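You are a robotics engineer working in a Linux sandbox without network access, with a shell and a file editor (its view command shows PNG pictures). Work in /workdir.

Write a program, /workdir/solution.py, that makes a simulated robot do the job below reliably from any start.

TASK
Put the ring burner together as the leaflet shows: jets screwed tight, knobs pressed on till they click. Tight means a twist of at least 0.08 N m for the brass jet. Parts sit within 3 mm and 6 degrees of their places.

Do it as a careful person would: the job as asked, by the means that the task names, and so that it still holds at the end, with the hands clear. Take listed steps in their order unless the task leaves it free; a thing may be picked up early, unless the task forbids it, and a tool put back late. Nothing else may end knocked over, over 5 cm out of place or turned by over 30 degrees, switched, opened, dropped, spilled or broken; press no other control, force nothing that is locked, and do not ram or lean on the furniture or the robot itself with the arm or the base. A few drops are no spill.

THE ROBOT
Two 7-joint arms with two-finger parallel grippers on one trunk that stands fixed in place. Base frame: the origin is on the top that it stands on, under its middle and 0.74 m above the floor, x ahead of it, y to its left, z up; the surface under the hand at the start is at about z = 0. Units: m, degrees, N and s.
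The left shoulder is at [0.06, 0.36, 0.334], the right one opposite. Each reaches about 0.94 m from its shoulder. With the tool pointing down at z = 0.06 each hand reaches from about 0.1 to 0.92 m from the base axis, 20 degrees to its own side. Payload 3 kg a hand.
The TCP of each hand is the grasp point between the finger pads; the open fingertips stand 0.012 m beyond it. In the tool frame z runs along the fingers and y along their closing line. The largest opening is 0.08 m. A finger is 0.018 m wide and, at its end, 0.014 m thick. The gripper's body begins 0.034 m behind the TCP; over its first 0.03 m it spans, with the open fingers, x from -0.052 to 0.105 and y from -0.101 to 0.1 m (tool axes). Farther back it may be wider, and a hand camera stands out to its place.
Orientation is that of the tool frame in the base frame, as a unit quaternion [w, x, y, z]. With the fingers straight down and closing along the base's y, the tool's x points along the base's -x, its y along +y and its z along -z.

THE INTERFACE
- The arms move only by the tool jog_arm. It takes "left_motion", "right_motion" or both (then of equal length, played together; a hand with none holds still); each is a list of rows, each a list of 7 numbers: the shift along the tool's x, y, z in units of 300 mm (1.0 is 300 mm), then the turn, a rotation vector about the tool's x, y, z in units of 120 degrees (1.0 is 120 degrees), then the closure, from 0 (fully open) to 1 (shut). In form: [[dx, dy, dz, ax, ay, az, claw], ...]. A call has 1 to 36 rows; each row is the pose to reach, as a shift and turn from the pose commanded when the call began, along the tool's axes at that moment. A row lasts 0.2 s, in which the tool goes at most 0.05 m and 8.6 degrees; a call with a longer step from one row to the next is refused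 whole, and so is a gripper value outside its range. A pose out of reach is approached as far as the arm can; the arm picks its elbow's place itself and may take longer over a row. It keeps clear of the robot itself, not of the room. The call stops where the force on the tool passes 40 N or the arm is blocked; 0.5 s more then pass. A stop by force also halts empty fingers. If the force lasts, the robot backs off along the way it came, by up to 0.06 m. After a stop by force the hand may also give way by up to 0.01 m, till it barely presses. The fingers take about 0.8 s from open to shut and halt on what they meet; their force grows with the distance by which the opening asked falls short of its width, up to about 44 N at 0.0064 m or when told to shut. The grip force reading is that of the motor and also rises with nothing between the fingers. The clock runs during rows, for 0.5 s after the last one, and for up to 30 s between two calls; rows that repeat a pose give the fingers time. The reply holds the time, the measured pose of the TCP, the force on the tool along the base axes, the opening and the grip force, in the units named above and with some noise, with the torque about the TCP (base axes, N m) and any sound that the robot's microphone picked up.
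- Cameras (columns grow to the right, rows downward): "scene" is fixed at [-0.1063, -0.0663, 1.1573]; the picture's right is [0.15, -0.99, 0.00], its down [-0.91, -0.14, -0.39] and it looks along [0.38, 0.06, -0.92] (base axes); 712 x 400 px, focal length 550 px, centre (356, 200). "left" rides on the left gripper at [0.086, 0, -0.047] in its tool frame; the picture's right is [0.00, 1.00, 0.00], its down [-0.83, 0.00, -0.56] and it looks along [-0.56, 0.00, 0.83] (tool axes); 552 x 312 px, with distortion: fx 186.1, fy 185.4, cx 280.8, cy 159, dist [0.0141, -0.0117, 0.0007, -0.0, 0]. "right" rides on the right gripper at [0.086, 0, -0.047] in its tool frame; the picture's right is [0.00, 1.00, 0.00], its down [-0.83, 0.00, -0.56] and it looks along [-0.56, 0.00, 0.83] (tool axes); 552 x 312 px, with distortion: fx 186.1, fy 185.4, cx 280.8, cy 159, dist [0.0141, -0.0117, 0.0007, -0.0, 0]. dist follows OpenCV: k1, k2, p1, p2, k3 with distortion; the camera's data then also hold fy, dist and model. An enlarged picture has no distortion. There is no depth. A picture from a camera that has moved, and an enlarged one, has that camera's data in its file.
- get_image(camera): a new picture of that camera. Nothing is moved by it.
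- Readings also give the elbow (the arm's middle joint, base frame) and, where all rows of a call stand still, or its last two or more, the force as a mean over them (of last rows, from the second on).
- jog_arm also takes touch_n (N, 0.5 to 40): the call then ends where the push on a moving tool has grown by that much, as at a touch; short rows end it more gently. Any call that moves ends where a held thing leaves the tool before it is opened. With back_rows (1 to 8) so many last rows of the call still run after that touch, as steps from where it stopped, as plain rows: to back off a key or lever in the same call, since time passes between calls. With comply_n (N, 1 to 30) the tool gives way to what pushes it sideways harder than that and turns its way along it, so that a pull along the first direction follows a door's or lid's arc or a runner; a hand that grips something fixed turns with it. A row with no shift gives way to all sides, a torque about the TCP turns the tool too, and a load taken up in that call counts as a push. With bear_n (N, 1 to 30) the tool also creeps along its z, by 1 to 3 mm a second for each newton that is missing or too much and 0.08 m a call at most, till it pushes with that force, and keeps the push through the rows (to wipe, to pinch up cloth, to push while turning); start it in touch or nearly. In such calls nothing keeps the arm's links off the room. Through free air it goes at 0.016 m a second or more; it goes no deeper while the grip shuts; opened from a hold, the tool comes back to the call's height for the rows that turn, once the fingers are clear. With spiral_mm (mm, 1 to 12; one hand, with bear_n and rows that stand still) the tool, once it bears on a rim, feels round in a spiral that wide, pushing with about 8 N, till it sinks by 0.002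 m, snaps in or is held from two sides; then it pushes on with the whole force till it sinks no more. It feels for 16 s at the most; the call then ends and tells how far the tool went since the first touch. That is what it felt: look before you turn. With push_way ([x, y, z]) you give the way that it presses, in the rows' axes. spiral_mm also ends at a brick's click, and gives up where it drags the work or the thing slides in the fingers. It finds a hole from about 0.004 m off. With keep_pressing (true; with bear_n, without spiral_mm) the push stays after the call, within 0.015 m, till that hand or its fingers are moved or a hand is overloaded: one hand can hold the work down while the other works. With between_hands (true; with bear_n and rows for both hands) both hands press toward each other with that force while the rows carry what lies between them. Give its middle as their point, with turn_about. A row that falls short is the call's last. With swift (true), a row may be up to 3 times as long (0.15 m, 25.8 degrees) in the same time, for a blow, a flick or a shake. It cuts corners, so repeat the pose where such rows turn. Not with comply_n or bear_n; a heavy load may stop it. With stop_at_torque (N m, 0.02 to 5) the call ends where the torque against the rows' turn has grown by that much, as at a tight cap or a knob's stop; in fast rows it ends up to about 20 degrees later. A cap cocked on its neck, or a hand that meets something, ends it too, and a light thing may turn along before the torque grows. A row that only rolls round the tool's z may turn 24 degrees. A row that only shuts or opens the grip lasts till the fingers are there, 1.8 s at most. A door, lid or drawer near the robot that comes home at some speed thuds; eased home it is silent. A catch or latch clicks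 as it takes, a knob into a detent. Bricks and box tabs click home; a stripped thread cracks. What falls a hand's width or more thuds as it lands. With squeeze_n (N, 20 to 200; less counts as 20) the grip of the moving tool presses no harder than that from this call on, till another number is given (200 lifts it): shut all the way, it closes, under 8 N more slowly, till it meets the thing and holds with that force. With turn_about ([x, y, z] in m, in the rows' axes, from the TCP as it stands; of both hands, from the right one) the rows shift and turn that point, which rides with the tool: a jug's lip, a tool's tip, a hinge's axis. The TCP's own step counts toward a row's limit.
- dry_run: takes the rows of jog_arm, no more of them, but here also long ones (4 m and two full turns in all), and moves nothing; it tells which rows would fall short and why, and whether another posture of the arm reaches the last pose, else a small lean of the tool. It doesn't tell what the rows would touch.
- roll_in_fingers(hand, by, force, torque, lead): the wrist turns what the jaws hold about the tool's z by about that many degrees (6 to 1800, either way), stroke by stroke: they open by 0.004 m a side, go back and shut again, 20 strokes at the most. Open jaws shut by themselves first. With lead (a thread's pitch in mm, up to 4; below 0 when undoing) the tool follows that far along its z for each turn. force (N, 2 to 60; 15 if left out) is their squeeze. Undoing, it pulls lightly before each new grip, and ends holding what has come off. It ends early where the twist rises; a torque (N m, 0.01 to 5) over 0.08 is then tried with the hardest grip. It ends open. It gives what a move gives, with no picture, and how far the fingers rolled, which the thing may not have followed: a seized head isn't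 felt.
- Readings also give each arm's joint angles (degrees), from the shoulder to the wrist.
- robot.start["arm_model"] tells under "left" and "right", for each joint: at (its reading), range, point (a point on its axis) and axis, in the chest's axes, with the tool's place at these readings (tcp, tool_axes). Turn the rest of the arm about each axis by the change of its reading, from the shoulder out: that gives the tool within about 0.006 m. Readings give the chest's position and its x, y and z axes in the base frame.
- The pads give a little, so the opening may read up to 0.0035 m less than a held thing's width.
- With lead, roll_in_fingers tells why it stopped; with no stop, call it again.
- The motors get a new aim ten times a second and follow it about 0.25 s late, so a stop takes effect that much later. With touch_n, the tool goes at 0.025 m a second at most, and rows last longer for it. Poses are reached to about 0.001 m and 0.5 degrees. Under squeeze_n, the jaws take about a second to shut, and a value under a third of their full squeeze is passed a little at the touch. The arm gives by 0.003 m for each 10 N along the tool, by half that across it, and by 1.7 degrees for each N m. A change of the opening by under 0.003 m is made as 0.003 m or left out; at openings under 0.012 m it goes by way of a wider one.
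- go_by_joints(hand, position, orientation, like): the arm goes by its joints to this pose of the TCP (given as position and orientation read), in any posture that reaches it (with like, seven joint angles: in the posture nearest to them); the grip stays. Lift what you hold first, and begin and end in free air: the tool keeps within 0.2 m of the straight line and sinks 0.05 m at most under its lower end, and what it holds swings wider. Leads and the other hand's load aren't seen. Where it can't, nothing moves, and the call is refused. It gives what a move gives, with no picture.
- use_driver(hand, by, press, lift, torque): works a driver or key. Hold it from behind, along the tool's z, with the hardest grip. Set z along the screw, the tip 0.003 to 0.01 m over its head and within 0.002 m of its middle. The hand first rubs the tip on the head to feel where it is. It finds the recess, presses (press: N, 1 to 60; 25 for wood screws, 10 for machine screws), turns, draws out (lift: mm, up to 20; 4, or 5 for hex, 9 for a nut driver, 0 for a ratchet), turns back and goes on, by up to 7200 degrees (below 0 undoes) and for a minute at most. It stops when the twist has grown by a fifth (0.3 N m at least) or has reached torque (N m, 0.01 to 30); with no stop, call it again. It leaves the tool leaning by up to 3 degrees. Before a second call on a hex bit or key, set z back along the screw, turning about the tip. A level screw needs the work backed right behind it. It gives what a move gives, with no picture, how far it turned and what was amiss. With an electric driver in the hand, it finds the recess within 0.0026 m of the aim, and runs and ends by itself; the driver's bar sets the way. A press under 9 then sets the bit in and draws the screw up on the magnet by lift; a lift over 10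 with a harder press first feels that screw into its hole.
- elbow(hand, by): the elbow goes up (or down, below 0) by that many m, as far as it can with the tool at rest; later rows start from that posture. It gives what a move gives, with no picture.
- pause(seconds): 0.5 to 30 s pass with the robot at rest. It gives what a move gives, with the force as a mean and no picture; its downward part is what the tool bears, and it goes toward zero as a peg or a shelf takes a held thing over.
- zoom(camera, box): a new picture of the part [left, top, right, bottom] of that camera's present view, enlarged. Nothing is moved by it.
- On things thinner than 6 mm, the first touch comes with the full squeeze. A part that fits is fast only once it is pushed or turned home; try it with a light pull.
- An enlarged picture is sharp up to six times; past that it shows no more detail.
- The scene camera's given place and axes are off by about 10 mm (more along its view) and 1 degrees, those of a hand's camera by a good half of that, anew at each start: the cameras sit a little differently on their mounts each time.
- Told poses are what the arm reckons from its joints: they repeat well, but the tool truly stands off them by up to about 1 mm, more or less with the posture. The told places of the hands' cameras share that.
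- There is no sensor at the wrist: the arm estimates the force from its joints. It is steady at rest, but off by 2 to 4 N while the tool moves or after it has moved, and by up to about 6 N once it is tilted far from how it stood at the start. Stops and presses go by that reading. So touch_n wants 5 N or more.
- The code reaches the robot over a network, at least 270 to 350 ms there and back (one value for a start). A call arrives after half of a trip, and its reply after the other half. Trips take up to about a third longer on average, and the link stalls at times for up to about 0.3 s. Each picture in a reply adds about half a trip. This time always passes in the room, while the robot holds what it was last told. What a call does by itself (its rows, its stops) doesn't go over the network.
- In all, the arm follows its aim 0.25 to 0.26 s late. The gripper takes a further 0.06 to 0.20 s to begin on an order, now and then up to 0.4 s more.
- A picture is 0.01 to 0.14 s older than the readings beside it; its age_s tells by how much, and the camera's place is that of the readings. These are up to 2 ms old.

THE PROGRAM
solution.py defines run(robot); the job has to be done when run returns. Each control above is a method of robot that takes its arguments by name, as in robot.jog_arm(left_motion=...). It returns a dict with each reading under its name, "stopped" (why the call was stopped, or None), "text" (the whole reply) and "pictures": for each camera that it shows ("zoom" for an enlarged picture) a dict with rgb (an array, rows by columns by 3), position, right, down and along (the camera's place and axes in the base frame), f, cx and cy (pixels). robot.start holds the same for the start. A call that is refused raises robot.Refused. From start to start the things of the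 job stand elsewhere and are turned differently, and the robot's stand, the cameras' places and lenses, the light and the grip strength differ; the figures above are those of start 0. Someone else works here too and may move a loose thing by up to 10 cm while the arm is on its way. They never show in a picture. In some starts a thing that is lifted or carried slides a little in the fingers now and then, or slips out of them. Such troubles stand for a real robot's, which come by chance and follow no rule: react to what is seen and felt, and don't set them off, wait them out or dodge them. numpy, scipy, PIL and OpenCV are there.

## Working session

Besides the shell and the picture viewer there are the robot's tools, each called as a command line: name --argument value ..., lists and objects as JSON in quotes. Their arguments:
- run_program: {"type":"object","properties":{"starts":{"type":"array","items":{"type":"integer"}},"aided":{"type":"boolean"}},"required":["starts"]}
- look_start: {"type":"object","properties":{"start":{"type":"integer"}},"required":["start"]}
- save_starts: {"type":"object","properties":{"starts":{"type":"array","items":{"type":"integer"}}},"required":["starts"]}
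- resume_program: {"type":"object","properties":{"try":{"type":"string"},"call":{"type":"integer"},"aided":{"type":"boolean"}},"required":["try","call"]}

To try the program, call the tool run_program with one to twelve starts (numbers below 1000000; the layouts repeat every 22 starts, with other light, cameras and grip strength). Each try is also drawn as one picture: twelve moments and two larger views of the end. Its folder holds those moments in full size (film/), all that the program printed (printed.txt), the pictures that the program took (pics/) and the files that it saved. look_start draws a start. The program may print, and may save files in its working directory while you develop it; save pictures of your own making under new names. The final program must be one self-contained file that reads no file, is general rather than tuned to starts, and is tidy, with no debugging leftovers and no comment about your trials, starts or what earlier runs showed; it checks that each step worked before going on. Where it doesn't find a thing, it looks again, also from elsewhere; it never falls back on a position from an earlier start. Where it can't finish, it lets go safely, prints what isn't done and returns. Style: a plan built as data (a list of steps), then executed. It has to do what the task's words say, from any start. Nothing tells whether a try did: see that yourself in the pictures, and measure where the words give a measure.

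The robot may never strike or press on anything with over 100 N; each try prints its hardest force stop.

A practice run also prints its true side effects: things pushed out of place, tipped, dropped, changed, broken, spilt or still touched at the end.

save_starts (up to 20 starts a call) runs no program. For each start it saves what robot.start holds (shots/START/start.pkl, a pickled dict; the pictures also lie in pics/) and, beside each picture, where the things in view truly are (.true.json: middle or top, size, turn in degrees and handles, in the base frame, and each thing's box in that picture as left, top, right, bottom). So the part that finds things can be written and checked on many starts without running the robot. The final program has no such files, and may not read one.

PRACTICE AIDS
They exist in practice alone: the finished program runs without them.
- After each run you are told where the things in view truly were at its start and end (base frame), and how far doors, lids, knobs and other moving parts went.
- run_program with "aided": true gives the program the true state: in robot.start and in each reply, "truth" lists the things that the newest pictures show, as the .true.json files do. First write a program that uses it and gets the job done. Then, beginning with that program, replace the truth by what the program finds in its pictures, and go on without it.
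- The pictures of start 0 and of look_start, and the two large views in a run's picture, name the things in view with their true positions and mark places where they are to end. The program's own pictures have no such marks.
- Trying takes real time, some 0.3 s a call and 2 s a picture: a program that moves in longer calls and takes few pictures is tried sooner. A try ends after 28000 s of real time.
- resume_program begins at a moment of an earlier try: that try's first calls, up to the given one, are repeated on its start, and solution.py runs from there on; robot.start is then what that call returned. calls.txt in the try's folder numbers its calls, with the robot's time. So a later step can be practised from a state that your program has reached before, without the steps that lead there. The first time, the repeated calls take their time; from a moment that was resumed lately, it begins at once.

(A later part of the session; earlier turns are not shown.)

run_program --starts '[80,77,67,87,74,72,85,86,66,75,79,71]' --aided true

```text
start 80: the program ran to its end; ended at 1927 s after 803 calls; force stops 0; side effects: none; picture: runs/023_start80/film.png
truly, at the start (base frame, m): burner frame middle [0.362, -0.235, 0.041], turned -90.0 degrees; mixing tube middle [0.154, 0.078, 0.032], turned 85.0 degrees; copper air collar middle [0.128, -0.14, 0.009], turned -21.0 degrees; mixing tube middle [0.231, 0.059, 0.042], turned 23.0 degrees; copper air collar middle [0.145, 0.171, 0.009], turned -160.0 degrees; mixing tube middle [0.161, -0.026, 0.032], turned 166.0 degrees; copper air collar middle [0.217, 0.212, 0.017], turned 167.0 degrees; burner ring middle [0.433, 0.1, 0.019], turned -90.0 degrees; centre burner cup middle [0.295, -0.045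, 0.019], turned -90.0 degrees; brass flame ring middle [0.421, -0.687, 0.017], turned -95.0 degrees; brass flame cap middle [0.441, -0.047, 0.019], turned -168.0 degrees; pan support middle [0.27, -0.5, 0.056], turned 0.0 degrees; pan support middle [0.27, -0.548, 0.056], turned 0.0 degrees; pan support middle [0.27, -0.596, 0.056], turned 0.0 degrees; pan support middle [0.27, -0.644, 0.056], turned 0.0 degrees; brass jet middle [0.351, -0.407, 0.018], turned -96.0 degrees
truly, at the end (base frame, m): burner frame middle [0.362, -0.235, 0.041], turned -90.0 degrees; mixing tube middle [0.38, -0.303, 0.062], turned 54.0 degrees; mixing tube middle [0.381, -0.235, 0.062], turned -38.0 degrees; copper air collar middle [0.38, -0.236, 0.043], turned 125.0 degrees; copper air collar middle [0.379, -0.303, 0.043], turned 116.0 degrees; burner ring middle [0.381, -0.235, 0.094], turned -90.0 degrees; centre burner cup middle [0.381, -0.235, 0.094], turned -165.0 degrees; brass flame ring middle [0.382, -0.235, 0.105], turned 92.0 degrees; brass flame cap middle [0.381, -0.234, 0.106], turned 162.0 degrees; pan support middle [0.445, -0.17, 0.091], turned 45.0 degrees; pan support middle [0.446, -0.299, 0.091], turned -45.0 degrees; pan support middle [0.315, -0.171, 0.091], turned 135.0 degrees; pan support middle [0.316, -0.3, 0.091], turned -135.0 degrees; brass jet middle [0.38, -0.235, 0.05], turned 78.0 degrees; brass jet middle [0.38, -0.303, 0.05], turned 0.0 degrees; brass jet middle [0.38, -0.167, 0.05], turned -10.0 degrees
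The middle jet is in place.
The right jet is in place.
The left jet is in place.
The middle tube is in place.
The right tube is in place.
The left tube is in place.
The middle collar is in place.
The right collar is in place.
The left collar is in place.
The cup is in place.
The burner ring is in place.
The flame ring is in place.
The flame cap is in place.
The pan support 1 is in place.
The pan support 2 is in place.
The pan support 3 is in place.
The pan support 4 needs another go: the pan support 4 stays 30 mm over its seat.
The pan support 4 needs another go: the pan support 4 stays 31 mm over its seat.
The pan support 4 is in place.
The right knob needs another go: the fingers did not get round the knob.
The right knob needs another go: the fingers did not get round the knob.
The right knob needs another go: the fingers did not get round the knob.
The right knob is in place.
The left knob is in place.
The burner is put together.
real 4078 cpu 539 sim 1927 calls 803

start 77: the program ran to its end; ended at 1647 s after 720 calls; force stops 0; side effects: none; picture: runs/023_start77/film.png
truly, at the start (base frame, m): burner frame middle [0.362, -0.235, 0.041], turned -90.0 degrees; mixing tube middle [0.296, 0.108, 0.042], turned -174.0 degrees; copper air collar middle [0.144, 0.144, 0.009], turned -165.0 degrees; mixing tube middle [0.213, 0.149, 0.042], turned -140.0 degrees; copper air collar middle [0.161, -0.092, 0.009], turned -16.0 degrees; mixing tube middle [0.229, 0.044, 0.042], turned -138.0 degrees; copper air collar middle [0.13, 0.056, 0.009], turned 90.0 degrees; burner ring middle [0.481, 0.181, 0.019], turned 73.0 degrees; centre burner cup middle [0.236, -0.062, 0.019], turned 6.0 degrees; brass flame ring middle [0.47, -0.616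, 0.018], turned -40.0 degrees; brass flame cap middle [0.49, -0.045, 0.019], turned -90.0 degrees; pan support middle [0.27, -0.5, 0.056], turned 0.0 degrees; pan support middle [0.27, -0.548, 0.056], turned 0.0 degrees; pan support middle [0.27, -0.596, 0.056], turned 0.0 degrees; brass jet middle [0.39, -0.42, 0.022], turned -90.0 degrees; brass jet middle [0.347, -0.441, 0.019], turned 73.0 degrees
truly, at the end (base frame, m): burner frame middle [0.362, -0.235, 0.041], turned -90.0 degrees; burner ring middle [0.381, -0.236, 0.094], turned 90.0 degrees; brass flame ring middle [0.382, -0.236, 0.105], turned 66.0 degrees; brass flame cap middle [0.381, -0.237, 0.106], turned -90.0 degrees; pan support middle [0.445, -0.17, 0.091], turned 45.0 degrees; pan support middle [0.445, -0.299, 0.091], turned -45.0 degrees; pan support middle [0.315, -0.3, 0.091], turned -135.0 degrees; brass jet middle [0.38, -0.235, 0.05], turned -23.0 degrees; brass jet middle [0.38, -0.303, 0.05], turned -57.0 degrees; red valve knob middle [0.237, -0.201, 0.057], turned 110.0 degrees; red valve knob middle [0.237, -0.269, 0.057], turned -23.0 degrees; white work board middle [0.36, -0.235, 0.016], turned -90.0 degrees; burner leaflet middle [0.633, -0.235, 0.133], turned -90.0 degrees
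The middle jet is in place.
The right jet is in place.
The left jet is in place.
The middle tube is in place.
The right tube is in place.
The left tube is in place.
The middle collar is in place.
The right collar is in place.
The left collar is in place.
The cup is in place.
The burner ring is in place.
The flame ring is in place.
The flame cap is in place.
The pan support 1 is in place.
The pan support 2 is in place.
The pan support 3 is in place.
The pan support 4 is in place.
The right knob is in place.
The left knob is in place.
The burner is put together.
real 2744 cpu 285 sim 1647 calls 720

start 67: the program ran to its end; ended at 1499 s after 679 calls; force stops 0; side effects: none; picture: runs/023_start67/film.png
truly, at the start (base frame, m): burner frame middle [0.362, -0.135, 0.041], turned -90.0 degrees; mixing tube middle [0.154, 0.209, 0.032], turned 74.0 degrees; copper air collar middle [0.259, 0.25, 0.019], turned 86.0 degrees; mixing tube middle [0.22, 0.04, 0.042], turned -83.0 degrees; copper air collar middle [0.126, 0.026, 0.009], turned -132.0 degrees; mixing tube middle [0.235, 0.167, 0.042], turned 172.0 degrees; copper air collar middle [0.148, 0.124, 0.009], turned -68.0 degrees; burner ring middle [0.452, 0.304, 0.019], turned -89.0 degrees; centre burner cup middle [0.305, 0.093, 0.019], turned -94.0 degrees; brass flame ring middle [0.503, -0.501, 0.018], turned -64.0 degrees; brass flame cap middle [0.49, 0.055, 0.019], turned -90.0 degrees; pan support middle [0.27, -0.4, 0.056], turned 0.0 degrees; pan support middle [0.27, -0.448, 0.056], turned 0.0 degrees; pan support middle [0.27, -0.496, 0.056], turned 0.0 degrees; pan support middle [0.27, -0.544, 0.056], turned 0.0 degrees; brass jet middle [0.371, -0.297, 0.019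], turned -124.0 degrees
truly, at the end (base frame, m): burner frame middle [0.362, -0.135, 0.041], turned -90.0 degrees; burner ring middle [0.381, -0.136, 0.094], turned -90.0 degrees; brass flame ring middle [0.381, -0.136, 0.105], turned -3.0 degrees; brass flame cap middle [0.381, -0.135, 0.106], turned -15.0 degrees; pan support middle [0.445, -0.07, 0.091], turned 45.0 degrees; pan support middle [0.445, -0.2, 0.091], turned -44.0 degrees; pan support middle [0.315, -0.2, 0.091], turned -136.0 degrees; brass jet middle [0.38, -0.135, 0.05], turned -51.0 degrees; brass jet middle [0.38, -0.067, 0.05], turned 58.0 degrees; red valve knob middle [0.237, -0.101, 0.057], turned -128.0 degrees; red valve knob middle [0.237, -0.169, 0.057], turned -15.0 degrees; white work board middle [0.36, -0.135, 0.016], turned -90.0 degrees; burner leaflet middle [0.633, -0.135, 0.133], turned -90.0 degrees
The middle jet is in place.
The right jet is in place.
The left jet is in place.
The middle tube is in place.
The right tube is in place.
The left tube is in place.
The middle collar is in place.
The right collar is in place.
The left collar is in place.
The cup is in place.
The burner ring is in place.
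The flame ring is in place.
The flame cap is in place.
The pan support 1 is in place.
The pan support 2 is in place.
The pan support 3 is in place.
The pan support 4 is in place.
The right knob is in place.
The left knob is in place.
The burner is put together.
real 2547 cpu 246 sim 1499 calls 679

start 87: the program ran to its end; ended at 2263 s after 1058 calls; force stops 0; side effects: none; picture: runs/023_start87/film.png
truly, at the start (base frame, m): burner frame middle [0.361, -0.085, 0.041], turned -90.0 degrees; mixing tube middle [0.13, 0.179, 0.032], turned -19.0 degrees; copper air collar middle [0.207, 0.34, 0.019], turned 139.0 degrees; mixing tube middle [0.298, 0.232, 0.042], turned -90.0 degrees; copper air collar middle [0.18, 0.245, 0.016], turned -9.0 degrees; mixing tube middle [0.163, 0.054, 0.032], turned -11.0 degrees; copper air collar middle [0.199, 0.161, 0.019], turned 68.0 degrees; burner ring middle [0.433, 0.25, 0.019], turned -90.0 degrees; centre burner cup middle [0.295, 0.105, 0.019], turned -90.0 degrees; brass flame ring middle [0.436, -0.446, 0.018], turned -20.0 degrees; brass flame cap middle [0.376, 0.107, 0.019], turned -16.0 degrees; pan support middle [0.269, -0.35, 0.056], turned 0.0 degrees; pan support middle [0.269, -0.398, 0.056], turned 0.0 degrees; pan support middle [0.269, -0.446, 0.056], turned 0.0 degrees; pan support middle [0.269, -0.494, 0.056], turned 0.0 degrees; brass jet middle [0.492, -0.259, 0.018], turned -142.0 degrees
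truly, at the end (base frame, m): burner frame middle [0.361, -0.085, 0.041], turned -90.0 degrees; mixing tube middle [0.38, -0.016, 0.062], turned -79.0 degrees; copper air collar middle [0.38, -0.015, 0.043], turned 34.0 degrees; burner ring middle [0.379, -0.084, 0.094], turned 90.0 degrees; centre burner cup middle [0.382, -0.084, 0.094], turned -120.0 degrees; brass flame ring middle [0.38, -0.085, 0.105], turned 25.0 degrees; brass flame cap middle [0.381, -0.084, 0.106], turned -15.0 degrees; pan support middle [0.36, -0.256, 0.015], turned 99.0 degrees; pan support middle [0.315, -0.15, 0.091], turned -135.0 degrees; pan support middle [0.444, -0.149, 0.091], turned -45.0 degrees; pan support middle [0.315, -0.02, 0.091], turned 135.0 degrees; red valve knob middle [0.158, -0.184, 0.011], turned -169.0 degrees; red valve knob middle [0.181, -0.385, 0.019], turned 164.0 degrees; white work board middle [0.36, -0.085, 0.016], turned -90.0 degrees; burner leaflet middle [0.633, -0.085, 0.133], turned -90.0 degrees
The middle jet is in place.
The right jet is in place.
The left jet is in place.
The middle tube is in place.
The right tube is in place.
The left tube is in place.
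The middle collar is in place.
The right collar is in place.
The left collar is in place.
The cup is in place.
The burner ring needs another go: the burner ring slipped out of the fingers.
The burner ring is in place.
The flame ring is in place.
The flame cap is in place.
The pan support 1 needs another go: the pan support slipped out of the fingers.
The pan support 1 is in place.
The pan support 2 is in place.
The pan support 3 is in place.
The pan support 4 needs another go: the fingers can't get at a pan support.
The pan support 4 needs another go: the fingers can't get at a pan support.
The pan support 4 needs another go: the fingers can't get at a pan support.
The pan support 4 needs another go: the fingers can't get at a pan support.
The pan support 4 needs another go: the fingers can't get at a pan support.
The pan support 4 needs another go: the fingers can't get at a pan support.
The pan support 4 needs another go: the fingers can't get at a pan support.
The pan support 4 needs another go: the fingers can't get at a pan support.
The pan support 4 needs another go: the fingers can't get at a pan support.
The pan support 4 needs another go: the fingers can't get at a pan support.
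The pan support 4 needs another go: the fingers can't get at a pan support.
The pan support 4 needs another go: the fingers can't get at a pan support.
Stopped: the pan support 4 could not be fitted.
Not done: pan support 4, right knob, left knob.
real 3573 cpu 728 sim 2260 calls 1058

start 74: the program ran to its end; ended at 1688 s after 767 calls; force stops 2, the hardest at 57 N; side effects: none; picture: runs/023_start74/film.png
truly, at the start (base frame, m): burner frame middle [0.362, -0.135, 0.041], turned -90.0 degrees; copper air collar middle [0.316, 0.176, 0.019], turned -55.0 degrees; mixing tube middle [0.243, 0.195, 0.042], turned -131.0 degrees; copper air collar middle [0.171, -0.067, 0.014], turned -7.0 degrees; mixing tube middle [0.16, 0.135, 0.032], turned 106.0 degrees; copper air collar middle [0.152, 0.047, 0.009], turned 23.0 degrees; burner ring middle [0.523, 0.213, 0.019], turned -3.0 degrees; centre burner cup middle [0.25, 0.086, 0.019], turned -39.0 degrees; brass flame ring middle [0.429, -0.587, 0.017], turned -8.0 degrees; brass flame cap middle [0.49, 0.055, 0.019], turned -90.0 degrees; pan support middle [0.27, -0.4, 0.056], turned 0.0 degrees; pan support middle [0.27, -0.448, 0.056], turned 0.0 degrees; pan support middle [0.27, -0.496, 0.056], turned 0.0 degrees; pan support middle [0.27, -0.544, 0.056], turned 0.0 degrees; brass jet middle [0.442, -0.298, 0.018], turned 138.0 degrees; brass jet middle [0.333, -0.332, 0.018], turned -17.0 degrees
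truly, at the end (base frame, m): burner frame middle [0.362, -0.135, 0.041], turned -90.0 degrees; mixing tube middle [0.38, -0.067, 0.062], turned -154.0 degrees; copper air collar middle [0.38, -0.068, 0.043], turned 24.0 degrees; burner ring middle [0.38, -0.136, 0.094], turned 90.0 degrees; brass flame ring middle [0.38, -0.136, 0.105], turned -24.0 degrees; brass flame cap middle [0.38, -0.134, 0.106], turned -15.0 degrees; pan support middle [0.445, -0.07, 0.091], turned 45.0 degrees; pan support middle [0.315, -0.07, 0.091], turned 135.0 degrees; brass jet middle [0.38, -0.067, 0.05], turned 79.0 degrees; red valve knob middle [0.237, -0.101, 0.057], turned -1.0 degrees; red valve knob middle [0.237, -0.169, 0.057], turned -144.0 degrees; white work board middle [0.36, -0.135, 0.016], turned -90.0 degrees; burner leaflet middle [0.633, -0.135, 0.133], turned -90.0 degrees
The middle jet is in place.
The right jet is in place.
The left jet is in place.
The middle tube is in place.
The right tube is in place.
The left tube is in place.
The middle collar is in place.
The right collar is in place.
The left collar is in place.
The cup is in place.
The burner ring is in place.
The flame ring is in place.
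The flame cap is in place.
The pan support 1 is in place.
The pan support 2 is in place.
The pan support 3 is in place.
The pan support 4 needs another go: the right arm did not arrive (stopped in row 2 (right hand): the force on the tool passed its limit at 54 N).
The pan support 4 needs another go: the right arm did not arrive (stopped in row 6 (right hand): the force on the tool passed its limit at 57 N).
The pan support 4 is in place.
The right knob is in place.
The left knob is in place.
The burner is put together.
real 2864 cpu 308 sim 1688 calls 767

start 72: the program ran to its end; ended at 2219 s after 995 calls; force stops 0; side effects: none; picture: runs/023_start72/film.png
truly, at the start (base frame, m): burner frame middle [0.361, -0.035, 0.041], turned -90.0 degrees; mixing tube middle [0.202, 0.289, 0.042], turned -114.0 degrees; copper air collar middle [0.298, 0.375, 0.019], turned -81.0 degrees; mixing tube middle [0.284, 0.268, 0.042], turned 153.0 degrees; burner ring middle [0.518, 0.335, 0.019], turned -110.0 degrees; centre burner cup middle [0.295, 0.155, 0.019], turned -90.0 degrees; brass flame ring middle [0.476, -0.432, 0.018], turned -104.0 degrees; brass flame cap middle [0.49, 0.155, 0.019], turned -90.0 degrees; pan support middle [0.269, -0.3, 0.056], turned 0.0 degrees; pan support middle [0.269, -0.348, 0.056], turned 0.0 degrees; pan support middle [0.269, -0.396, 0.056], turned 0.0 degrees; pan support middle [0.269, -0.444, 0.056], turned 0.0 degrees; brass jet middle [0.485, -0.255, 0.018], turned 176.0 degrees; brass jet middle [0.366, -0.244, 0.018], turned 117.0 degrees; brass jet middle [0.494, -0.22, 0.022], turned -90.0 degrees; red valve knob middle [0.172, -0.206, 0.016], turned -28.0 degrees
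truly, at the end (base frame, m): burner frame middle [0.361, -0.035, 0.041], turned -90.0 degrees; mixing tube middle [0.379, -0.103, 0.062], turned -69.0 degrees; copper air collar middle [0.38, -0.103, 0.043], turned -110.0 degrees; burner ring middle [0.38, -0.036, 0.094], turned -91.0 degrees; centre burner cup middle [0.38, -0.035, 0.094], turned -118.0 degrees; brass flame ring middle [0.38, -0.035, 0.105], turned -43.0 degrees; brass flame cap middle [0.38, -0.034, 0.106], turned -15.0 degrees; pan support middle [0.315, -0.1, 0.091], turned -135.0 degrees; pan support middle [0.445, -0.1, 0.091], turned -45.0 degrees; brass jet middle [0.38, -0.035, 0.05], turned -40.0 degrees; red valve knob middle [0.237, -0.001, 0.057], turned 143.0 degrees; red valve knob middle [0.237, -0.069, 0.057], turned -137.0 degrees; white work board middle [0.36, -0.035, 0.016], turned -90.0 degrees; burner leaflet middle [0.633, -0.035, 0.133], turned -90.0 degrees
The middle jet is in place.
The right jet is in place.
The left jet is in place.
The middle tube is in place.
The right tube is in place.
The left tube needs another go: the tube slipped out of the fingers.
The left tube needs another go: the tube slipped out of the fingers.
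The left tube is in place.
The middle collar is in place.
The right collar is in place.
The left collar is in place.
The cup is in place.
The burner ring needs another go: the fingers can't get at a burner ring.
The burner ring is in place.
The flame ring is in place.
The flame cap is in place.
The pan support 1 needs another go: the pan support slipped out of the fingers.
The pan support 1 is in place.
The pan support 2 is in place.
The pan support 3 is in place.
The pan support 4 needs another go: the pan support 4 stays 33 mm over its seat.
The pan support 4 needs another go: the pan support 4 stays 29 mm over its seat.
The pan support 4 is in place.
The right knob is in place.
The left knob is in place.
The burner is put together.
real 3836 cpu 616 sim 2219 calls 995

start 85: the program ran to its end; ended at 1531 s after 699 calls; force stops 0; side effects: none; picture: runs/023_start85/film.png
truly, at the start (base frame, m): burner frame middle [0.361, 0.065, 0.041], turned -90.0 degrees; mixing tube middle [0.163, 0.515, 0.032], turned -79.0 degrees; copper air collar middle [0.283, 0.495, 0.019], turned -10.0 degrees; mixing tube middle [0.149, 0.266, 0.032], turned 5.0 degrees; copper air collar middle [0.158, 0.145, 0.009], turned -75.0 degrees; mixing tube middle [0.145, 0.44, 0.032], turned -107.0 degrees; copper air collar middle [0.193, 0.342, 0.019], turned 136.0 degrees; burner ring middle [0.475, 0.491, 0.019], turned -56.0 degrees; centre burner cup middle [0.295, 0.255, 0.019], turned -90.0 degrees; brass flame ring middle [0.496, -0.32, 0.018], turned -120.0 degrees; brass flame cap middle [0.49, 0.255, 0.019], turned -90.0 degrees; pan support middle [0.269, -0.2, 0.056], turned 0.0 degrees; pan support middle [0.269, -0.248, 0.056],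 turned 0.0 degrees; pan support middle [0.269, -0.296, 0.056], turned 0.0 degrees; pan support middle [0.269, -0.344, 0.056], turned 0.0 degrees; brass jet middle [0.45, -0.113, 0.019], turned -141.0 degrees
truly, at the end (base frame, m): burner frame middle [0.362, 0.065, 0.041], turned -90.0 degrees; burner ring middle [0.382, 0.065, 0.094], turned -90.0 degrees; brass flame ring middle [0.382, 0.065, 0.105], turned -89.0 degrees; brass flame cap middle [0.381, 0.064, 0.106], turned 165.0 degrees; pan support middle [0.315, 0.0, 0.091], turned -134.0 degrees; pan support middle [0.446, 0.0, 0.091], turned -45.0 degrees; pan support middle [0.445, 0.13, 0.091], turned 45.0 degrees; red valve knob middle [0.237, 0.099, 0.057], turned -87.0 degrees; red valve knob middle [0.237, 0.031, 0.057], turned -177.0 degrees; white work board middle [0.36, 0.065, 0.016], turned -90.0 degrees; burner leaflet middle [0.633, 0.065, 0.133], turned -90.0 degrees
The middle jet is in place.
The right jet is in place.
The left jet is in place.
The middle tube is in place.
The right tube is in place.
The left tube is in place.
The middle collar is in place.
The right collar is in place.
The left collar is in place.
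The cup is in place.
The burner ring is in place.
The flame ring is in place.
The flame cap is in place.
The pan support 1 is in place.
The pan support 2 is in place.
The pan support 3 is in place.
The pan support 4 is in place.
The right knob is in place.
The left knob is in place.
The burner is put together.
real 2624 cpu 252 sim 1530 calls 699

start 86: the program ran to its end; ended at 1834 s after 831 calls; force stops 0; side effects: none; picture: runs/023_start86/film.png
truly, at the start (base frame, m): burner frame middle [0.361, -0.035, 0.041], turned -90.0 degrees; mixing tube middle [0.287, 0.374, 0.042], turned -104.0 degrees; copper air collar middle [0.171, 0.415, 0.014], turned -83.0 degrees; mixing tube middle [0.298, 0.282, 0.042], turned -90.0 degrees; copper air collar middle [0.198, 0.281, 0.019], turned 147.0 degrees; mixing tube middle [0.216, 0.144, 0.042], turned 72.0 degrees; copper air collar middle [0.295, 0.133, 0.019], turned -96.0 degrees; burner ring middle [0.462, 0.349, 0.019], turned -170.0 degrees; centre burner cup middle [0.134, 0.11, 0.009], turned 0.0 degrees; brass flame ring middle [0.486, -0.415, 0.018], turned -5.0 degrees; brass flame cap middle [0.429, 0.142, 0.019], turned -24.0 degrees; pan support middle [0.269, -0.3, 0.056], turned 0.0 degrees; pan support middle [0.269, -0.348, 0.056], turned 0.0 degrees; pan support middle [0.269, -0.396, 0.056], turned 0.0 degrees; pan support middle [0.269, -0.444, 0.056], turned 0.0 degrees; brass jet middle [0.515, -0.185, 0.018], turned -1.0 degrees
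truly, at the end (base frame, m): burner frame middle [0.362, -0.035, 0.041], turned -90.0 degrees; copper air collar middle [0.38, -0.035, 0.043], turned -125.0 degrees; burner ring middle [0.381, -0.035, 0.094], turned 90.0 degrees; centre burner cup middle [0.38, -0.036, 0.094], turned -170.0 degrees; brass flame ring middle [0.382, -0.034, 0.105], turned 55.0 degrees; brass flame cap middle [0.38, -0.036, 0.106], turned -114.0 degrees; pan support middle [0.316, -0.1, 0.091], turned -135.0 degrees; pan support middle [0.316, 0.03, 0.091], turned 135.0 degrees; pan support middle [0.445, -0.099, 0.091], turned -45.0 degrees; pan support middle [0.445, 0.03, 0.091], turned 45.0 degrees; brass jet middle [0.38, -0.103, 0.05], turned -85.0 degrees; brass jet middle [0.38, 0.033, 0.05], turned -11.0 degrees; red valve knob middle [0.237, -0.069, 0.057], turned -24.0 degrees; red valve knob middle [0.237, -0.001, 0.057], turned 36.0 degrees; white work board middle [0.36, -0.035, 0.016], turned -90.0 degrees; burner leaflet middle [0.633, -0.035, 0.133], turned -90.0 degrees
The middle jet is in place.
The right jet needs another go: the jet slipped out of the fingers.
The right jet is in place.
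The left jet is in place.
The middle tube is in place.
The right tube is in place.
The left tube is in place.
The middle collar is in place.
The right collar is in place.
The left collar is in place.
The cup is in place.
The burner ring is in place.
The flame ring is in place.
The flame cap is in place.
The pan support 1 is in place.
The pan support 2 is in place.
The pan support 3 is in place.
The pan support 4 is in place.
The right knob is in place.
The left knob is in place.
The burner is put together.
real 2981 cpu 415 sim 1834 calls 831

start 66: the program ran to its end; ended at 1638 s after 740 calls; force stops 0; side effects: none; picture: runs/023_start66/film.png
truly, at the start (base frame, m): burner frame middle [0.362, -0.035, 0.041], turned -90.0 degrees; mixing tube middle [0.205, 0.256, 0.027], turned -107.0 degrees; copper air collar middle [0.201, 0.4, 0.016], turned 0.0 degrees; mixing tube middle [0.143, 0.118, 0.032], turned 143.0 degrees; copper air collar middle [0.266, 0.278, 0.019], turned -71.0 degrees; mixing tube middle [0.142, -0.047, 0.032], turned -132.0 degrees; copper air collar middle [0.293, 0.411, 0.017], turned 157.0 degrees; burner ring middle [0.504, 0.364, 0.019], turned -54.0 degrees; centre burner cup middle [0.205, 0.2, 0.019], turned 161.0 degrees; brass flame ring middle [0.521, -0.396, 0.018], turned -88.0 degrees; brass flame cap middle [0.396, 0.175, 0.019], turned 54.0 degrees; pan support middle [0.269, -0.3, 0.056], turned 0.0 degrees; pan support middle [0.269, -0.348, 0.056], turned 0.0 degrees; pan support middle [0.269, -0.396, 0.056], turned 0.0 degrees; pan support middle [0.269, -0.444, 0.056], turned 0.0 degrees; brass jet middle [0.39, -0.22, 0.022], turned -90.0 degrees
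truly, at the end (base frame, m): burner frame middle [0.362, -0.035, 0.041], turned -90.0 degrees; mixing tube middle [0.38, -0.036, 0.062], turned 129.0 degrees; copper air collar middle [0.38, -0.036, 0.043], turned -101.0 degrees; mixing tube middle [0.38, -0.103, 0.062], turned -162.0 degrees; copper air collar middle [0.379, -0.102, 0.043], turned 6.0 degrees; burner ring middle [0.381, -0.036, 0.094], turned -90.0 degrees; centre burner cup middle [0.381, -0.035, 0.094], turned 116.0 degrees; brass flame ring middle [0.381, -0.035, 0.105], turned -29.0 degrees; brass flame cap middle [0.381, -0.035, 0.106], turned 24.0 degrees; pan support middle [0.315, -0.1, 0.091], turned -135.0 degrees; pan support middle [0.315, 0.029, 0.091], turned 135.0 degrees; pan support middle [0.445, -0.1, 0.091], turned -45.0 degrees; pan support middle [0.445, 0.029, 0.091], turned 45.0 degrees; brass jet middle [0.38, 0.033, 0.05], turned 81.0 degrees; red valve knob middle [0.237, -0.069, 0.057], turned 147.0 degrees; red valve knob middle [0.237, -0.001, 0.057], turned 109.0 degrees
The middle jet is in place.
The right jet is in place.
The left jet is in place.
The middle tube is in place.
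The right tube is in place.
The left tube is in place.
The middle collar is in place.
The right collar is in place.
The left collar is in place.
The cup is in place.
The burner ring is in place.
The flame ring is in place.
The flame cap is in place.
The pan support 1 is in place.
The pan support 2 is in place.
The pan support 3 is in place.
The pan support 4 is in place.
The right knob is in place.
The left knob is in place.
The burner is put together.
real 2783 cpu 299 sim 1638 calls 740

start 75: the program ran to its end; ended at 1584 s after 717 calls; force stops 0; side effects: none; picture: runs/023_start75/film.png
truly, at the start (base frame, m): burner frame middle [0.361, -0.035, 0.041], turned -90.0 degrees; mixing tube middle [0.263, 0.374, 0.042], turned -55.0 degrees; copper air collar middle [0.187, 0.395, 0.015], turned 130.0 degrees; mixing tube middle [0.139, 0.188, 0.019], turned 97.0 degrees; copper air collar middle [0.277, 0.268, 0.019], turned -91.0 degrees; mixing tube middle [0.261, 0.189, 0.042], turned 93.0 degrees; copper air collar middle [0.148, -0.038, 0.009], turned 137.0 degrees; burner ring middle [0.478, 0.342, 0.019], turned 12.0 degrees; centre burner cup middle [0.154, 0.057, 0.009], turned -105.0 degrees; brass flame ring middle [0.499, -0.379, 0.018], turned 96.0 degrees; brass flame cap middle [0.413, 0.16, 0.019], turned -165.0 degrees; pan support middle [0.269, -0.3, 0.056], turned 0.0 degrees; pan support middle [0.269, -0.348, 0.056], turned 0.0 degrees; pan support middle [0.269, -0.396, 0.056], turned 0.0 degrees; pan support middle [0.269, -0.444, 0.056], turned 0.0 degrees; brass jet middle [0.394, -0.204, 0.018], turned -119.0 degrees
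truly, at the end (base frame, m): burner frame middle [0.362, -0.035, 0.041], turned -90.0 degrees; copper air collar middle [0.38, -0.036, 0.043], turned -120.0 degrees; burner ring middle [0.381, -0.036, 0.094], turned -90.0 degrees; centre burner cup middle [0.381, -0.034, 0.094], turned -152.0 degrees; brass flame ring middle [0.382, -0.036, 0.105], turned 126.0 degrees; brass flame cap middle [0.381, -0.033, 0.106], turned -165.0 degrees; pan support middle [0.315, -0.1, 0.091], turned -135.0 degrees; pan support middle [0.315, 0.03, 0.091], turned 135.0 degrees; pan support middle [0.444, -0.1, 0.091], turned -45.0 degrees; pan support middle [0.445, 0.03, 0.091], turned 45.0 degrees; brass jet middle [0.38, 0.033, 0.05], turned 38.0 degrees; red valve knob middle [0.237, -0.069, 0.057], turned -9.0 degrees; red valve knob middle [0.237, -0.001, 0.057], turned 66.0 degrees; white work board middle [0.36, -0.035, 0.016], turned -90.0 degrees; burner leaflet middle [0.633, -0.035, 0.133], turned -90.0 degrees
The middle jet is in place.
The right jet is in place.
The left jet is in place.
The middle tube is in place.
The right tube is in place.
The left tube is in place.
The middle collar is in place.
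The right collar is in place.
The left collar is in place.
The cup is in place.
The burner ring is in place.
The flame ring is in place.
The flame cap is in place.
The pan support 1 is in place.
The pan support 2 is in place.
The pan support 3 is in place.
The pan support 4 is in place.
The right knob is in place.
The left knob is in place.
The burner is put together.
real 2665 cpu 258 sim 1584 calls 717

start 79: the program ran to its end; ended at 1631 s after 724 calls; force stops 0; side effects: none; picture: runs/023_start79/film.png
truly, at the start (base frame, m): burner frame middle [0.362, -0.135, 0.041], turned -90.0 degrees; mixing tube middle [0.146, 0.258, 0.032], turned -110.0 degrees; copper air collar middle [0.22, 0.302, 0.019], turned 166.0 degrees; mixing tube middle [0.299, 0.259, 0.042], turned 69.0 degrees; copper air collar middle [0.224, 0.182, 0.019], turned -90.0 degrees; mixing tube middle [0.318, 0.157, 0.042], turned -14.0 degrees; copper air collar middle [0.154, -0.017, 0.009], turned -95.0 degrees; burner ring middle [0.529, 0.225, 0.019], turned -156.0 degrees; centre burner cup middle [0.149, 0.15, 0.009], turned -24.0 degrees; brass flame ring middle [0.516, -0.489, 0.018], turned -135.0 degrees; brass flame cap middle [0.428, 0.051, 0.019], turned 105.0 degrees; pan support middle [0.27, -0.4, 0.056], turned 0.0 degrees; pan support middle [0.27, -0.448, 0.056], turned 0.0 degrees; pan support middle [0.27, -0.496, 0.056], turned 0.0 degrees; pan support middle [0.27, -0.544, 0.056], turned 0.0 degrees; brass jet middle [0.415, -0.303, 0.018], turned -92.0 degrees
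truly, at the end (base frame, m): burner frame middle [0.362, -0.135, 0.041], turned -90.0 degrees; burner ring middle [0.381, -0.136, 0.094], turned 91.0 degrees; brass flame ring middle [0.38, -0.136, 0.105], turned -89.0 degrees; pan support middle [0.315, -0.2, 0.091], turned -134.0 degrees; pan support middle [0.445, -0.07, 0.091], turned 46.0 degrees; pan support middle [0.445, -0.2, 0.091], turned -44.0 degrees; red valve knob middle [0.237, -0.101, 0.057], turned 51.0 degrees; red valve knob middle [0.237, -0.169, 0.057], turned 159.0 degrees; white work board middle [0.36, -0.135, 0.016], turned -90.0 degrees; burner leaflet middle [0.633, -0.135, 0.133], turned -90.0 degrees
The middle jet is in place.
The right jet is in place.
The left jet needs another go: there is no place to set the jet down.
The left jet needs another go: there is no place to set the jet down.
The left jet is in place.
The middle tube is in place.
The right tube is in place.
The left tube is in place.
The middle collar is in place.
The right collar is in place.
The left collar is in place.
The cup is in place.
The burner ring is in place.
The flame ring is in place.
The flame cap is in place.
The pan support 1 is in place.
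The pan support 2 is in place.
The pan support 3 is in place.
The pan support 4 is in place.
The right knob is in place.
The left knob is in place.
The burner is put together.
real 2717 cpu 256 sim 1631 calls 724

start 71: the program ran to its end; ended at 1644 s after 738 calls; force stops 0; side effects: none; picture: runs/023_start71/film.png
truly, at the start (base frame, m): burner frame middle [0.362, -0.135, 0.041], turned -90.0 degrees; mixing tube middle [0.21, 0.246, 0.042], turned -176.0 degrees; mixing tube middle [0.298, 0.182, 0.042], turned -90.0 degrees; copper air collar middle [0.282, 0.111, 0.019], turned 82.0 degrees; mixing tube middle [0.138, -0.07, 0.019], turned -88.0 degrees; burner ring middle [0.435, 0.262, 0.019], turned -95.0 degrees; centre burner cup middle [0.168, -0.003, 0.015], turned 173.0 degrees; brass flame ring middle [0.489, -0.53, 0.018], turned -133.0 degrees; brass flame cap middle [0.361, 0.077, 0.019], turned 11.0 degrees; pan support middle [0.27, -0.4, 0.056], turned 0.0 degrees; pan support middle [0.27, -0.448, 0.056], turned 0.0 degrees; pan support middle [0.27, -0.496, 0.056], turned 0.0 degrees; pan support middle [0.27, -0.544, 0.056], turned 0.0 degrees; brass jet middle [0.504, -0.356, 0.018], turned 165.0 degrees; brass jet middle [0.438, -0.349, 0.018], turned 83.0 degrees; brass jet middle [0.369, -0.359, 0.018], turned -146.0 degrees
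truly, at the end (base frame, m): burner frame middle [0.362, -0.135, 0.041], turned -90.0 degrees; mixing tube middle [0.38, -0.203, 0.062], turned 125.0 degrees; copper air collar middle [0.38, -0.204, 0.043], turned -32.0 degrees; mixing tube middle [0.381, -0.135, 0.062], turned -136.0 degrees; copper air collar middle [0.381, -0.136, 0.043], turned 53.0 degrees; burner ring middle [0.38, -0.134, 0.094], turned 89.0 degrees; brass flame ring middle [0.38, -0.135, 0.105], turned -87.0 degrees; brass flame cap middle [0.382, -0.134, 0.106], turned 42.0 degrees; pan support middle [0.316, -0.2, 0.091], turned -135.0 degrees; pan support middle [0.445, -0.07, 0.091], turned 45.0 degrees; pan support middle [0.445, -0.199, 0.091], turned -45.0 degrees; pan support middle [0.315, -0.07, 0.091], turned 135.0 degrees; brass jet middle [0.38, -0.135, 0.05], turned 20.0 degrees; brass jet middle [0.38, -0.203, 0.05], turned 16.0 degrees; red valve knob middle [0.237, -0.101, 0.057], turned 53.0 degrees; red valve knob middle [0.237, -0.169, 0.057], turned 61.0 degrees
The middle jet is in place.
The right jet is in place.
The left jet is in place.
The middle tube is in place.
The right tube is in place.
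The left tube is in place.
The middle collar is in place.
The right collar is in place.
The left collar is in place.
The cup is in place.
The burner ring is in place.
The flame ring is in place.
The flame cap is in place.
The pan support 1 is in place.
The pan support 2 is in place.
The pan support 3 is in place.
The pan support 4 is in place.
The right knob is in place.
The left knob is in place.
The burner is put together.
real 2794 cpu 257 sim 1644 calls 738
```

```bash
cd /workdir; W=190 ./sec 023 74 "pan support 4" 75
```

```text
587 1323.7 > fit_part pan support 4
587 1323.7 = plan none
587 1323.7 = plan right cost 11.7 final (297.4 -448.1 90.7) tilt -30 gap 20 q [-25, -7, 10, 158, -7, 58, -190]
588 1331.2 . jog_ r 1 (464.7 -219.5 186.0) t15 F [3, 2, 0] g20.0 
589 1333.6 . go_b r (325.1 -448.2 184.7) t30 F [2, 2, 3] g20.0 q-22,-14,8,156,-6,67,-192 off2 
590 1335.3 . jog_ r 4 (324.5 -448.0 138.4) t30 F [1, 0, 2] g20.0 
591 1335.3 = spot (249.0 -448.0 11.0) t0.4 err (-0.9 -3.9 1.2) true tilt 0
591 1335.3 = plan right cost 13.4 final (251.4 -448.7 92.0) tilt 30 gap 20 q [-4, -14, -18, 165, -10, 59, -2]
592 1340.1 . jog_ r 3 (324.5 -447.3 185.0) t30 F [2, 2, 0] g20.0 
593 1345.6 . go_b r (278.6 -453.4 184.7) t29 F [2, 0, -1] g20.0 q-5,-23,-16,164,-10,68,-1 off1 
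594 1347.2 . jog_ r 4 (278.0 -454.0 140.2) t30 F [3, 2, 0] g20.0 
595 1347.2 = spot (248.1 -448.9 11.0) t0.4 err (-1.4 -0.6 1.1) true tilt 0
595 1347.2 = plan right cost 14.4 final (250.6 -448.5 91.9) tilt 30 gap 20 q [40, -28, -63, 164, -34, 66, 11]
596 1347.2 = spot (248.0 -449.0 11.1) t0.4 err (-1.5 -0.6 1.3) true tilt 0
596 1347.2 > grasp
597 1350.9 . jog_ r 4 (278.1 -448.2 140.0) t30 F [1, 0, 0] g20.0 
599 1354.2 . jog_ r 11 {'touch_n': 10} (250.6 -448.0 91.8) t30 F [-1, 1, -1] g20.0 
600 1355.4 . jog_ r 1 (250.6 -447.9 91.9) t29 F [-1, 1, -1] g10.0 
601 1357.4 . jog_ r 6 (250.4 -448.6 126.8) t30 F [2, 1, -2] g10.0 
602 1359.6 . jog_ r 7 (250.9 -449.0 251.0) t30 F [2, 2, -2] g10.0 
602 1359.6 > bring pan support 4
603 1365.8 . go_b r (364.2 -837.7 376.0) t14 F [3, 2, -2] g10.0 q-82,-3,27,118,-12,57,-115 off7 
604 1367.9 . go_b r (590.4 -484.8 238.2) t15 F [3, 4, -2] g10.0 q-79,5,66,135,-23,32,-140 off5 
605 1370.1 . go_b r (456.1 -56.3 250.7) t30 F [2, 2, -2] g10.0 q-81,17,110,151,-45,9,-156 off6 
606 1372.3 . jog_ r 6 (461.0 -53.9 183.0) t31 F [9, 10, 19] g10.0 
607 1372.3 = held (-35.5 1.5 73.9) [ 27.5 -1.5 -50.2] err (5.8 5.8 -5.4) true tilt 9
609 1372.3 = frame share 0.68/296
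609 1372.3 = seat off (-0.1 -1.6 0.5)
610 1375.6 . jog_ r 1 (458.3 -58.5 176.1) t28 F [14, 9, 25] g10.0 
612 1377.2 . jog_ r 4 (459.8 -56.7 177.0) t27 F [4, 3, 8] g10.0 stopped in row 2 (right hand): the force on the tool passed its limit at 54 N stopped in row 2 (right hand): the force on the 
612 1377.2 ! the right arm did not arrive (stopped in row 2 (right hand): the force on the tool passed its limit at 54 N)
612 1377.2 ! the right arm did not arrive (stopped in row 2 (right hand): the force on the tool passed its limit at 54 N)
612 1377.2 < cpu fit_part 11
612 1377.2 > fit_part pan support 4
612 1377.2 > bring pan support 4
613 1377.2 = held (-56.8 1.6 54.0) [ 43. -1.5 -37.9] err (0.7 0.2 1.5) true tilt 19
614 1380.1 . jog_ r 4 (458.8 -58.2 245.4) t27 F [2, 1, -3] g10.0
615 1383.1 . go_b r (456.8 -56.6 248.6) t48 F [4, 2, -1] g10.0 q-67,52,92,147,-121,25,-106 off2
616 1385.5 . jog_ r 6 (459.9 -55.4 190.5) t47 F [3, 3, 7] g10.0 stopped in row 6 (right hand): the force on the tool passed its limit at 57 N stopped in row 6 (right hand): the force on the 
616 1385.5 ! the right arm did not arrive (stopped in row 6 (right hand): the force on the tool passed its limit at 57 N)
616 1385.5 ! the right arm did not arrive (stopped in row 6 (right hand): the force on the tool passed its limit at 57 N)
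617 1387.0 . jog_ r 3 (459.8 -55.9 250.0) t48 F [4, 1, -3] g10.0
617 1387.0 > set_down
618 1387.0 = held (-65.0 1.9 48.6) [ 45.7 -1.5 -34.6] err (-3.3 -4.4 1.0) true tilt 2
619 1396.2 . go_b r (550.7 230.1 313.3) t51 F [5, 2, -3] g10.0 q10,44,61,92,-96,62,-112 off4
620 1398.2 . go_b r (565.5 59.7 248.5) t52 F [3, 2, -1] g10.0 q34,33,23,93,-62,84,-82 off0
621 1400.3 . go_b r (504.7 -76.9 333.1) t51 F [4, 2, -1] g10.0 q56,21,-13,94,-28,106,-52 off2
622 1401.7 . go_b r (462.5 45.5 251.5) t53 F [5, 2, -1] g10.0 q68,33,-13,88,-28,99,-40 off2
623 1404.5 . jog_ r 10 (463.2 45.8 121.3) t53 F [4, 2, -1] g10.0
624 1404.5 = held (-64.1 1.5 48.4) [ 45.8 -0.7 -34.4] err (-1.3 5.0 1.1) true tilt 6
625 1407.4 . jog_ r 6 {'touch_n': 10} (462.7 45.3 94.5) t53 F [2, -1, 4] g10.0
626 1409.2 . jog_ r 4 {'touch_n': 10} (463.0 45.1 94.6) t53 F [2, -2, 4] g10.0 stopped in row 4 (right hand): the force on the tool changed by as much as was asked; the commanded pose now li
626 1409.2 > let_go
627 1410.5 . jog_ r 1 (463.0 45.1 94.5) t53 F [3, -1, 2] g22.0
628 1412.2 . jog_ r 4 (459.0 62.6 107.5) t53 F [4, 0, 1] g22.0
629 1414.0 . jog_ r 5 (459.3 62.9 147.3) t53 F [4, 0, 1] g22.0
630 1414.0 = spot (456.4 78.1 21.7) t90.9 err (-3.3 10.3 20.7) true tilt 63
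630 1414.0 > fit_part pan support 4
630 1414.0 = plan none
630 1414.0 = plan right cost 114.4 final (461.0 49.5 27.1) tilt 9 gap 20 q [60, 30, -13, 116, -1, 40, -49]
631 1421.3 . jog_ r 2 (458.8 64.1 183.8) t53 F [3, -1, 3] g22.0
632 1423.4 . go_b r (459.2 58.4 183.2) t9 F [3, 1, 0] g22.0 q59,19,-11,116,-4,51,-48 off3
633 1425.8 . jog_ r 8 (459.5 57.5 81.0) t9 F [2, 3, 0] g22.0
634 1425.8 = spot (457.8 70.5 17.9) t61.5 err (-0.6 -1.1 0.6) true tilt 63
634 1425.8 = plan right cost 15.6 final (469.3 4.5 60.5) tilt 3 gap 20 q [49, 21, -7, 126, -1, 35, -56]
635 1431.9 . jog_ r 7 (468.6 7.3 115.0) t4 F [2, 2, -1] g22.0
636 1431.9 = spot (457.5 70.1 18.5) t61.8 err (-0.8 -1.5 0.9) true tilt 63
636 1431.9 > grasp
637 1434.2 . jog_ r 1 (468.7 7.4 115.9) t3 F [0, 2, -2] g22.0
639 1437.6 . jog_ r 11 {'touch_n': 10} (469.2 4.2 60.5) t3 F [2, 2, 1] g22.0
640 1439.0 . jog_ r 1 (469.3 4.2 60.6) t3 F [2, 1, 1] g10.0
641 1441.0 . jog_ r 6 (469.0 3.5 96.1) t3 F [3, 3, -2] g10.0
642 1443.3 . jog_ r 7 (468.2 4.0 221.6) t3 F [2, 4, -2] g10.0
642 1443.3 > bring pan support 4
642 1443.3 > set_down
```

```bash
cd /workdir && W=170 ./sec 023 80 "pan support 4" 60 | tail -45
```

```text
621 1410.0 . jog_ r 6 (460.4 -154.4 174.4) t15 F [0, 1, -2] g9.9 
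622 1410.0 = held (28.4 -0.5 80.8) [-20.5 -0.1 -53.5] err (0.8 1.3 2.7) true tilt 0
623 1410.0 = held (28.5 -0.4 80.7) [-20.4 -0.2 -53.5] err (0.8 1.5 2.8) true tilt 0
625 1410.0 = frame share 0.43/370
625 1410.0 = seat off (-1.9 0.2 -0.8)
626 1414.3 . jog_ r 2 (459.5 -154.3 179.3) t21 F [0, 2, -2] g9.9 
628 1416.3 . jog_ r 4 (459.4 -153.7 161.2) t21 F [0, 1, 4] g9.9 
629 1417.3 . jog_ r 1 (459.8 -153.9 161.2) t21 F [-1, 2, 6] g9.9 
630 1418.3 . jog_ r 1 (459.6 -153.9 161.2) t21 F [-1, 3, 8] g9.9 
630 1418.3 > lower pan support 4
631 1423.1 . jog_ r 20 {'bear_n': 10, 'push_way': [0.36, 0.0, 0.93]} (459.6 -153.9 161.2) t21 F [-1, 3, 8] g9.9 
632 1428.0 . jog_ r 20 {'bear_n': 10, 'push_way': [0.35, 0.0, 0.94]} (459.6 -153.8 161.2) t21 F [-1, 3, 8] g9.9 
633 1445.0 . jog_ r 6 {'bear_n': 10, 'push_way': [0.35, 0.0, 0.94], 'spiral_mm': 3} (457.5 -152.3 160.8) t21 F [0, 0, 9] g9.9 the right tool went since the first touch: [
634 1462.1 . jog_ r 6 {'bear_n': 10, 'push_way': [0.36, -0.0, 0.93], 'spiral_mm': 5} (462.6 -155.3 160.0) t20 F [1, 5, 6] g9.7 the right tool went since the first touch: 
634 1462.1 ! the pan support 4 stays 30 mm over its seat
634 1462.1 ! the pan support 4 stays 30 mm over its seat
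634 1462.1 > fit_part pan support 4
634 1462.1 > bring pan support 4
635 1463.4 . jog_ r 2 (459.9 -155.1 176.4) t21 F [-1, 3, -2] g9.7 
636 1463.4 = held (26.2 -0.2 80.4) [-18.9 -0.1 -54.1] err (1.6 2.4 2.6) true tilt 8
638 1463.4 = frame share 0.39/375
638 1463.4 = seat off (-1.9 0.1 -0.5)
639 1466.6 . jog_ r 1 (458.8 -154.8 177.7) t20 F [-1, -1, -3] g9.7 
641 1468.6 . jog_ r 4 (459.3 -154.6 160.1) t19 F [1, 2, 2] g9.7 
642 1469.6 . jog_ r 1 (459.2 -154.1 160.1) t19 F [0, 0, 4] g9.7 
643 1470.6 . jog_ r 1 (459.0 -154.1 160.1) t19 F [1, 1, 6] g9.7 
643 1470.6 > lower pan support 4
644 1475.2 . jog_ r 19 {'bear_n': 10, 'push_way': [0.33, 0.0, 0.94]} (459.0 -154.1 160.2) t19 F [-1, 2, 8] g9.7 
645 1479.9 . jog_ r 19 {'bear_n': 10, 'push_way': [0.33, -0.0, 0.94]} (459.0 -154.0 160.2) t19 F [-1, 2, 8] g9.7 
646 1497.0 . jog_ r 6 {'bear_n': 10, 'push_way': [0.33, -0.0, 0.94], 'spiral_mm': 3} (457.9 -156.1 160.1) t19 F [6, 2, 6] g9.7 the right tool went since the first touch: 
647 1514.0 . jog_ r 6 {'bear_n': 10, 'push_way': [0.32, -0.0, 0.95], 'spiral_mm': 5} (456.6 -160.9 160.3) t18 F [7, 4, 3] g9.7 the right tool went since the first touch: 
647 1514.0 ! the pan support 4 stays 31 mm over its seat
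647 1514.0 ! the pan support 4 stays 31 mm over its seat
648 1515.8 . jog_ r 5 (455.4 -161.1 251.6) t19 F [-2, 2, -1] g9.7 
648 1515.8 > set_down
649 1515.8 = held (20.4 -0.9 87.1) [-15. 0.1 -55.3] err (-2.8 -1.7 -1.0) true tilt 4
650 1518.5 . jog_ r 1 (455.5 -162.4 259.4) t19 F [0, 2, -2] g9.7 
651 1520.5 . go_b r (478.8 -19.7 260.1) t15 F [0, 1, -2] g9.7 q38,11,2,112,0,71,-181 off2 
652 1523.4 . jog_ r 10 (478.5 -20.4 129.9) t15 F [0, 2, 0] g9.7 
653 1523.4 = held (20.4 -0.9 87.5) [-14.6 0.1 -55.4] err (-3.1 -1.9 -0.8) true tilt 0
654 1526.3 . jog_ r 6 {'touch_n': 10} (479.0 -20.0 103.2) t15 F [0, 2, 1] g9.7 
655 1527.9 . jog_ r 4 {'touch_n': 10} (478.5 -20.1 99.8) t15 F [0, 3, 0] g9.7 
655 1527.9 > let_go
656 1529.1 . jog_ r 1 (478.6 -20.1 99.9) t15 F [-1, 3, 2] g21.6 
657 1530.7 . jog_ r 4 (483.2 -16.7 121.8) t15 F [-2, 1, 1] g21.6 
```

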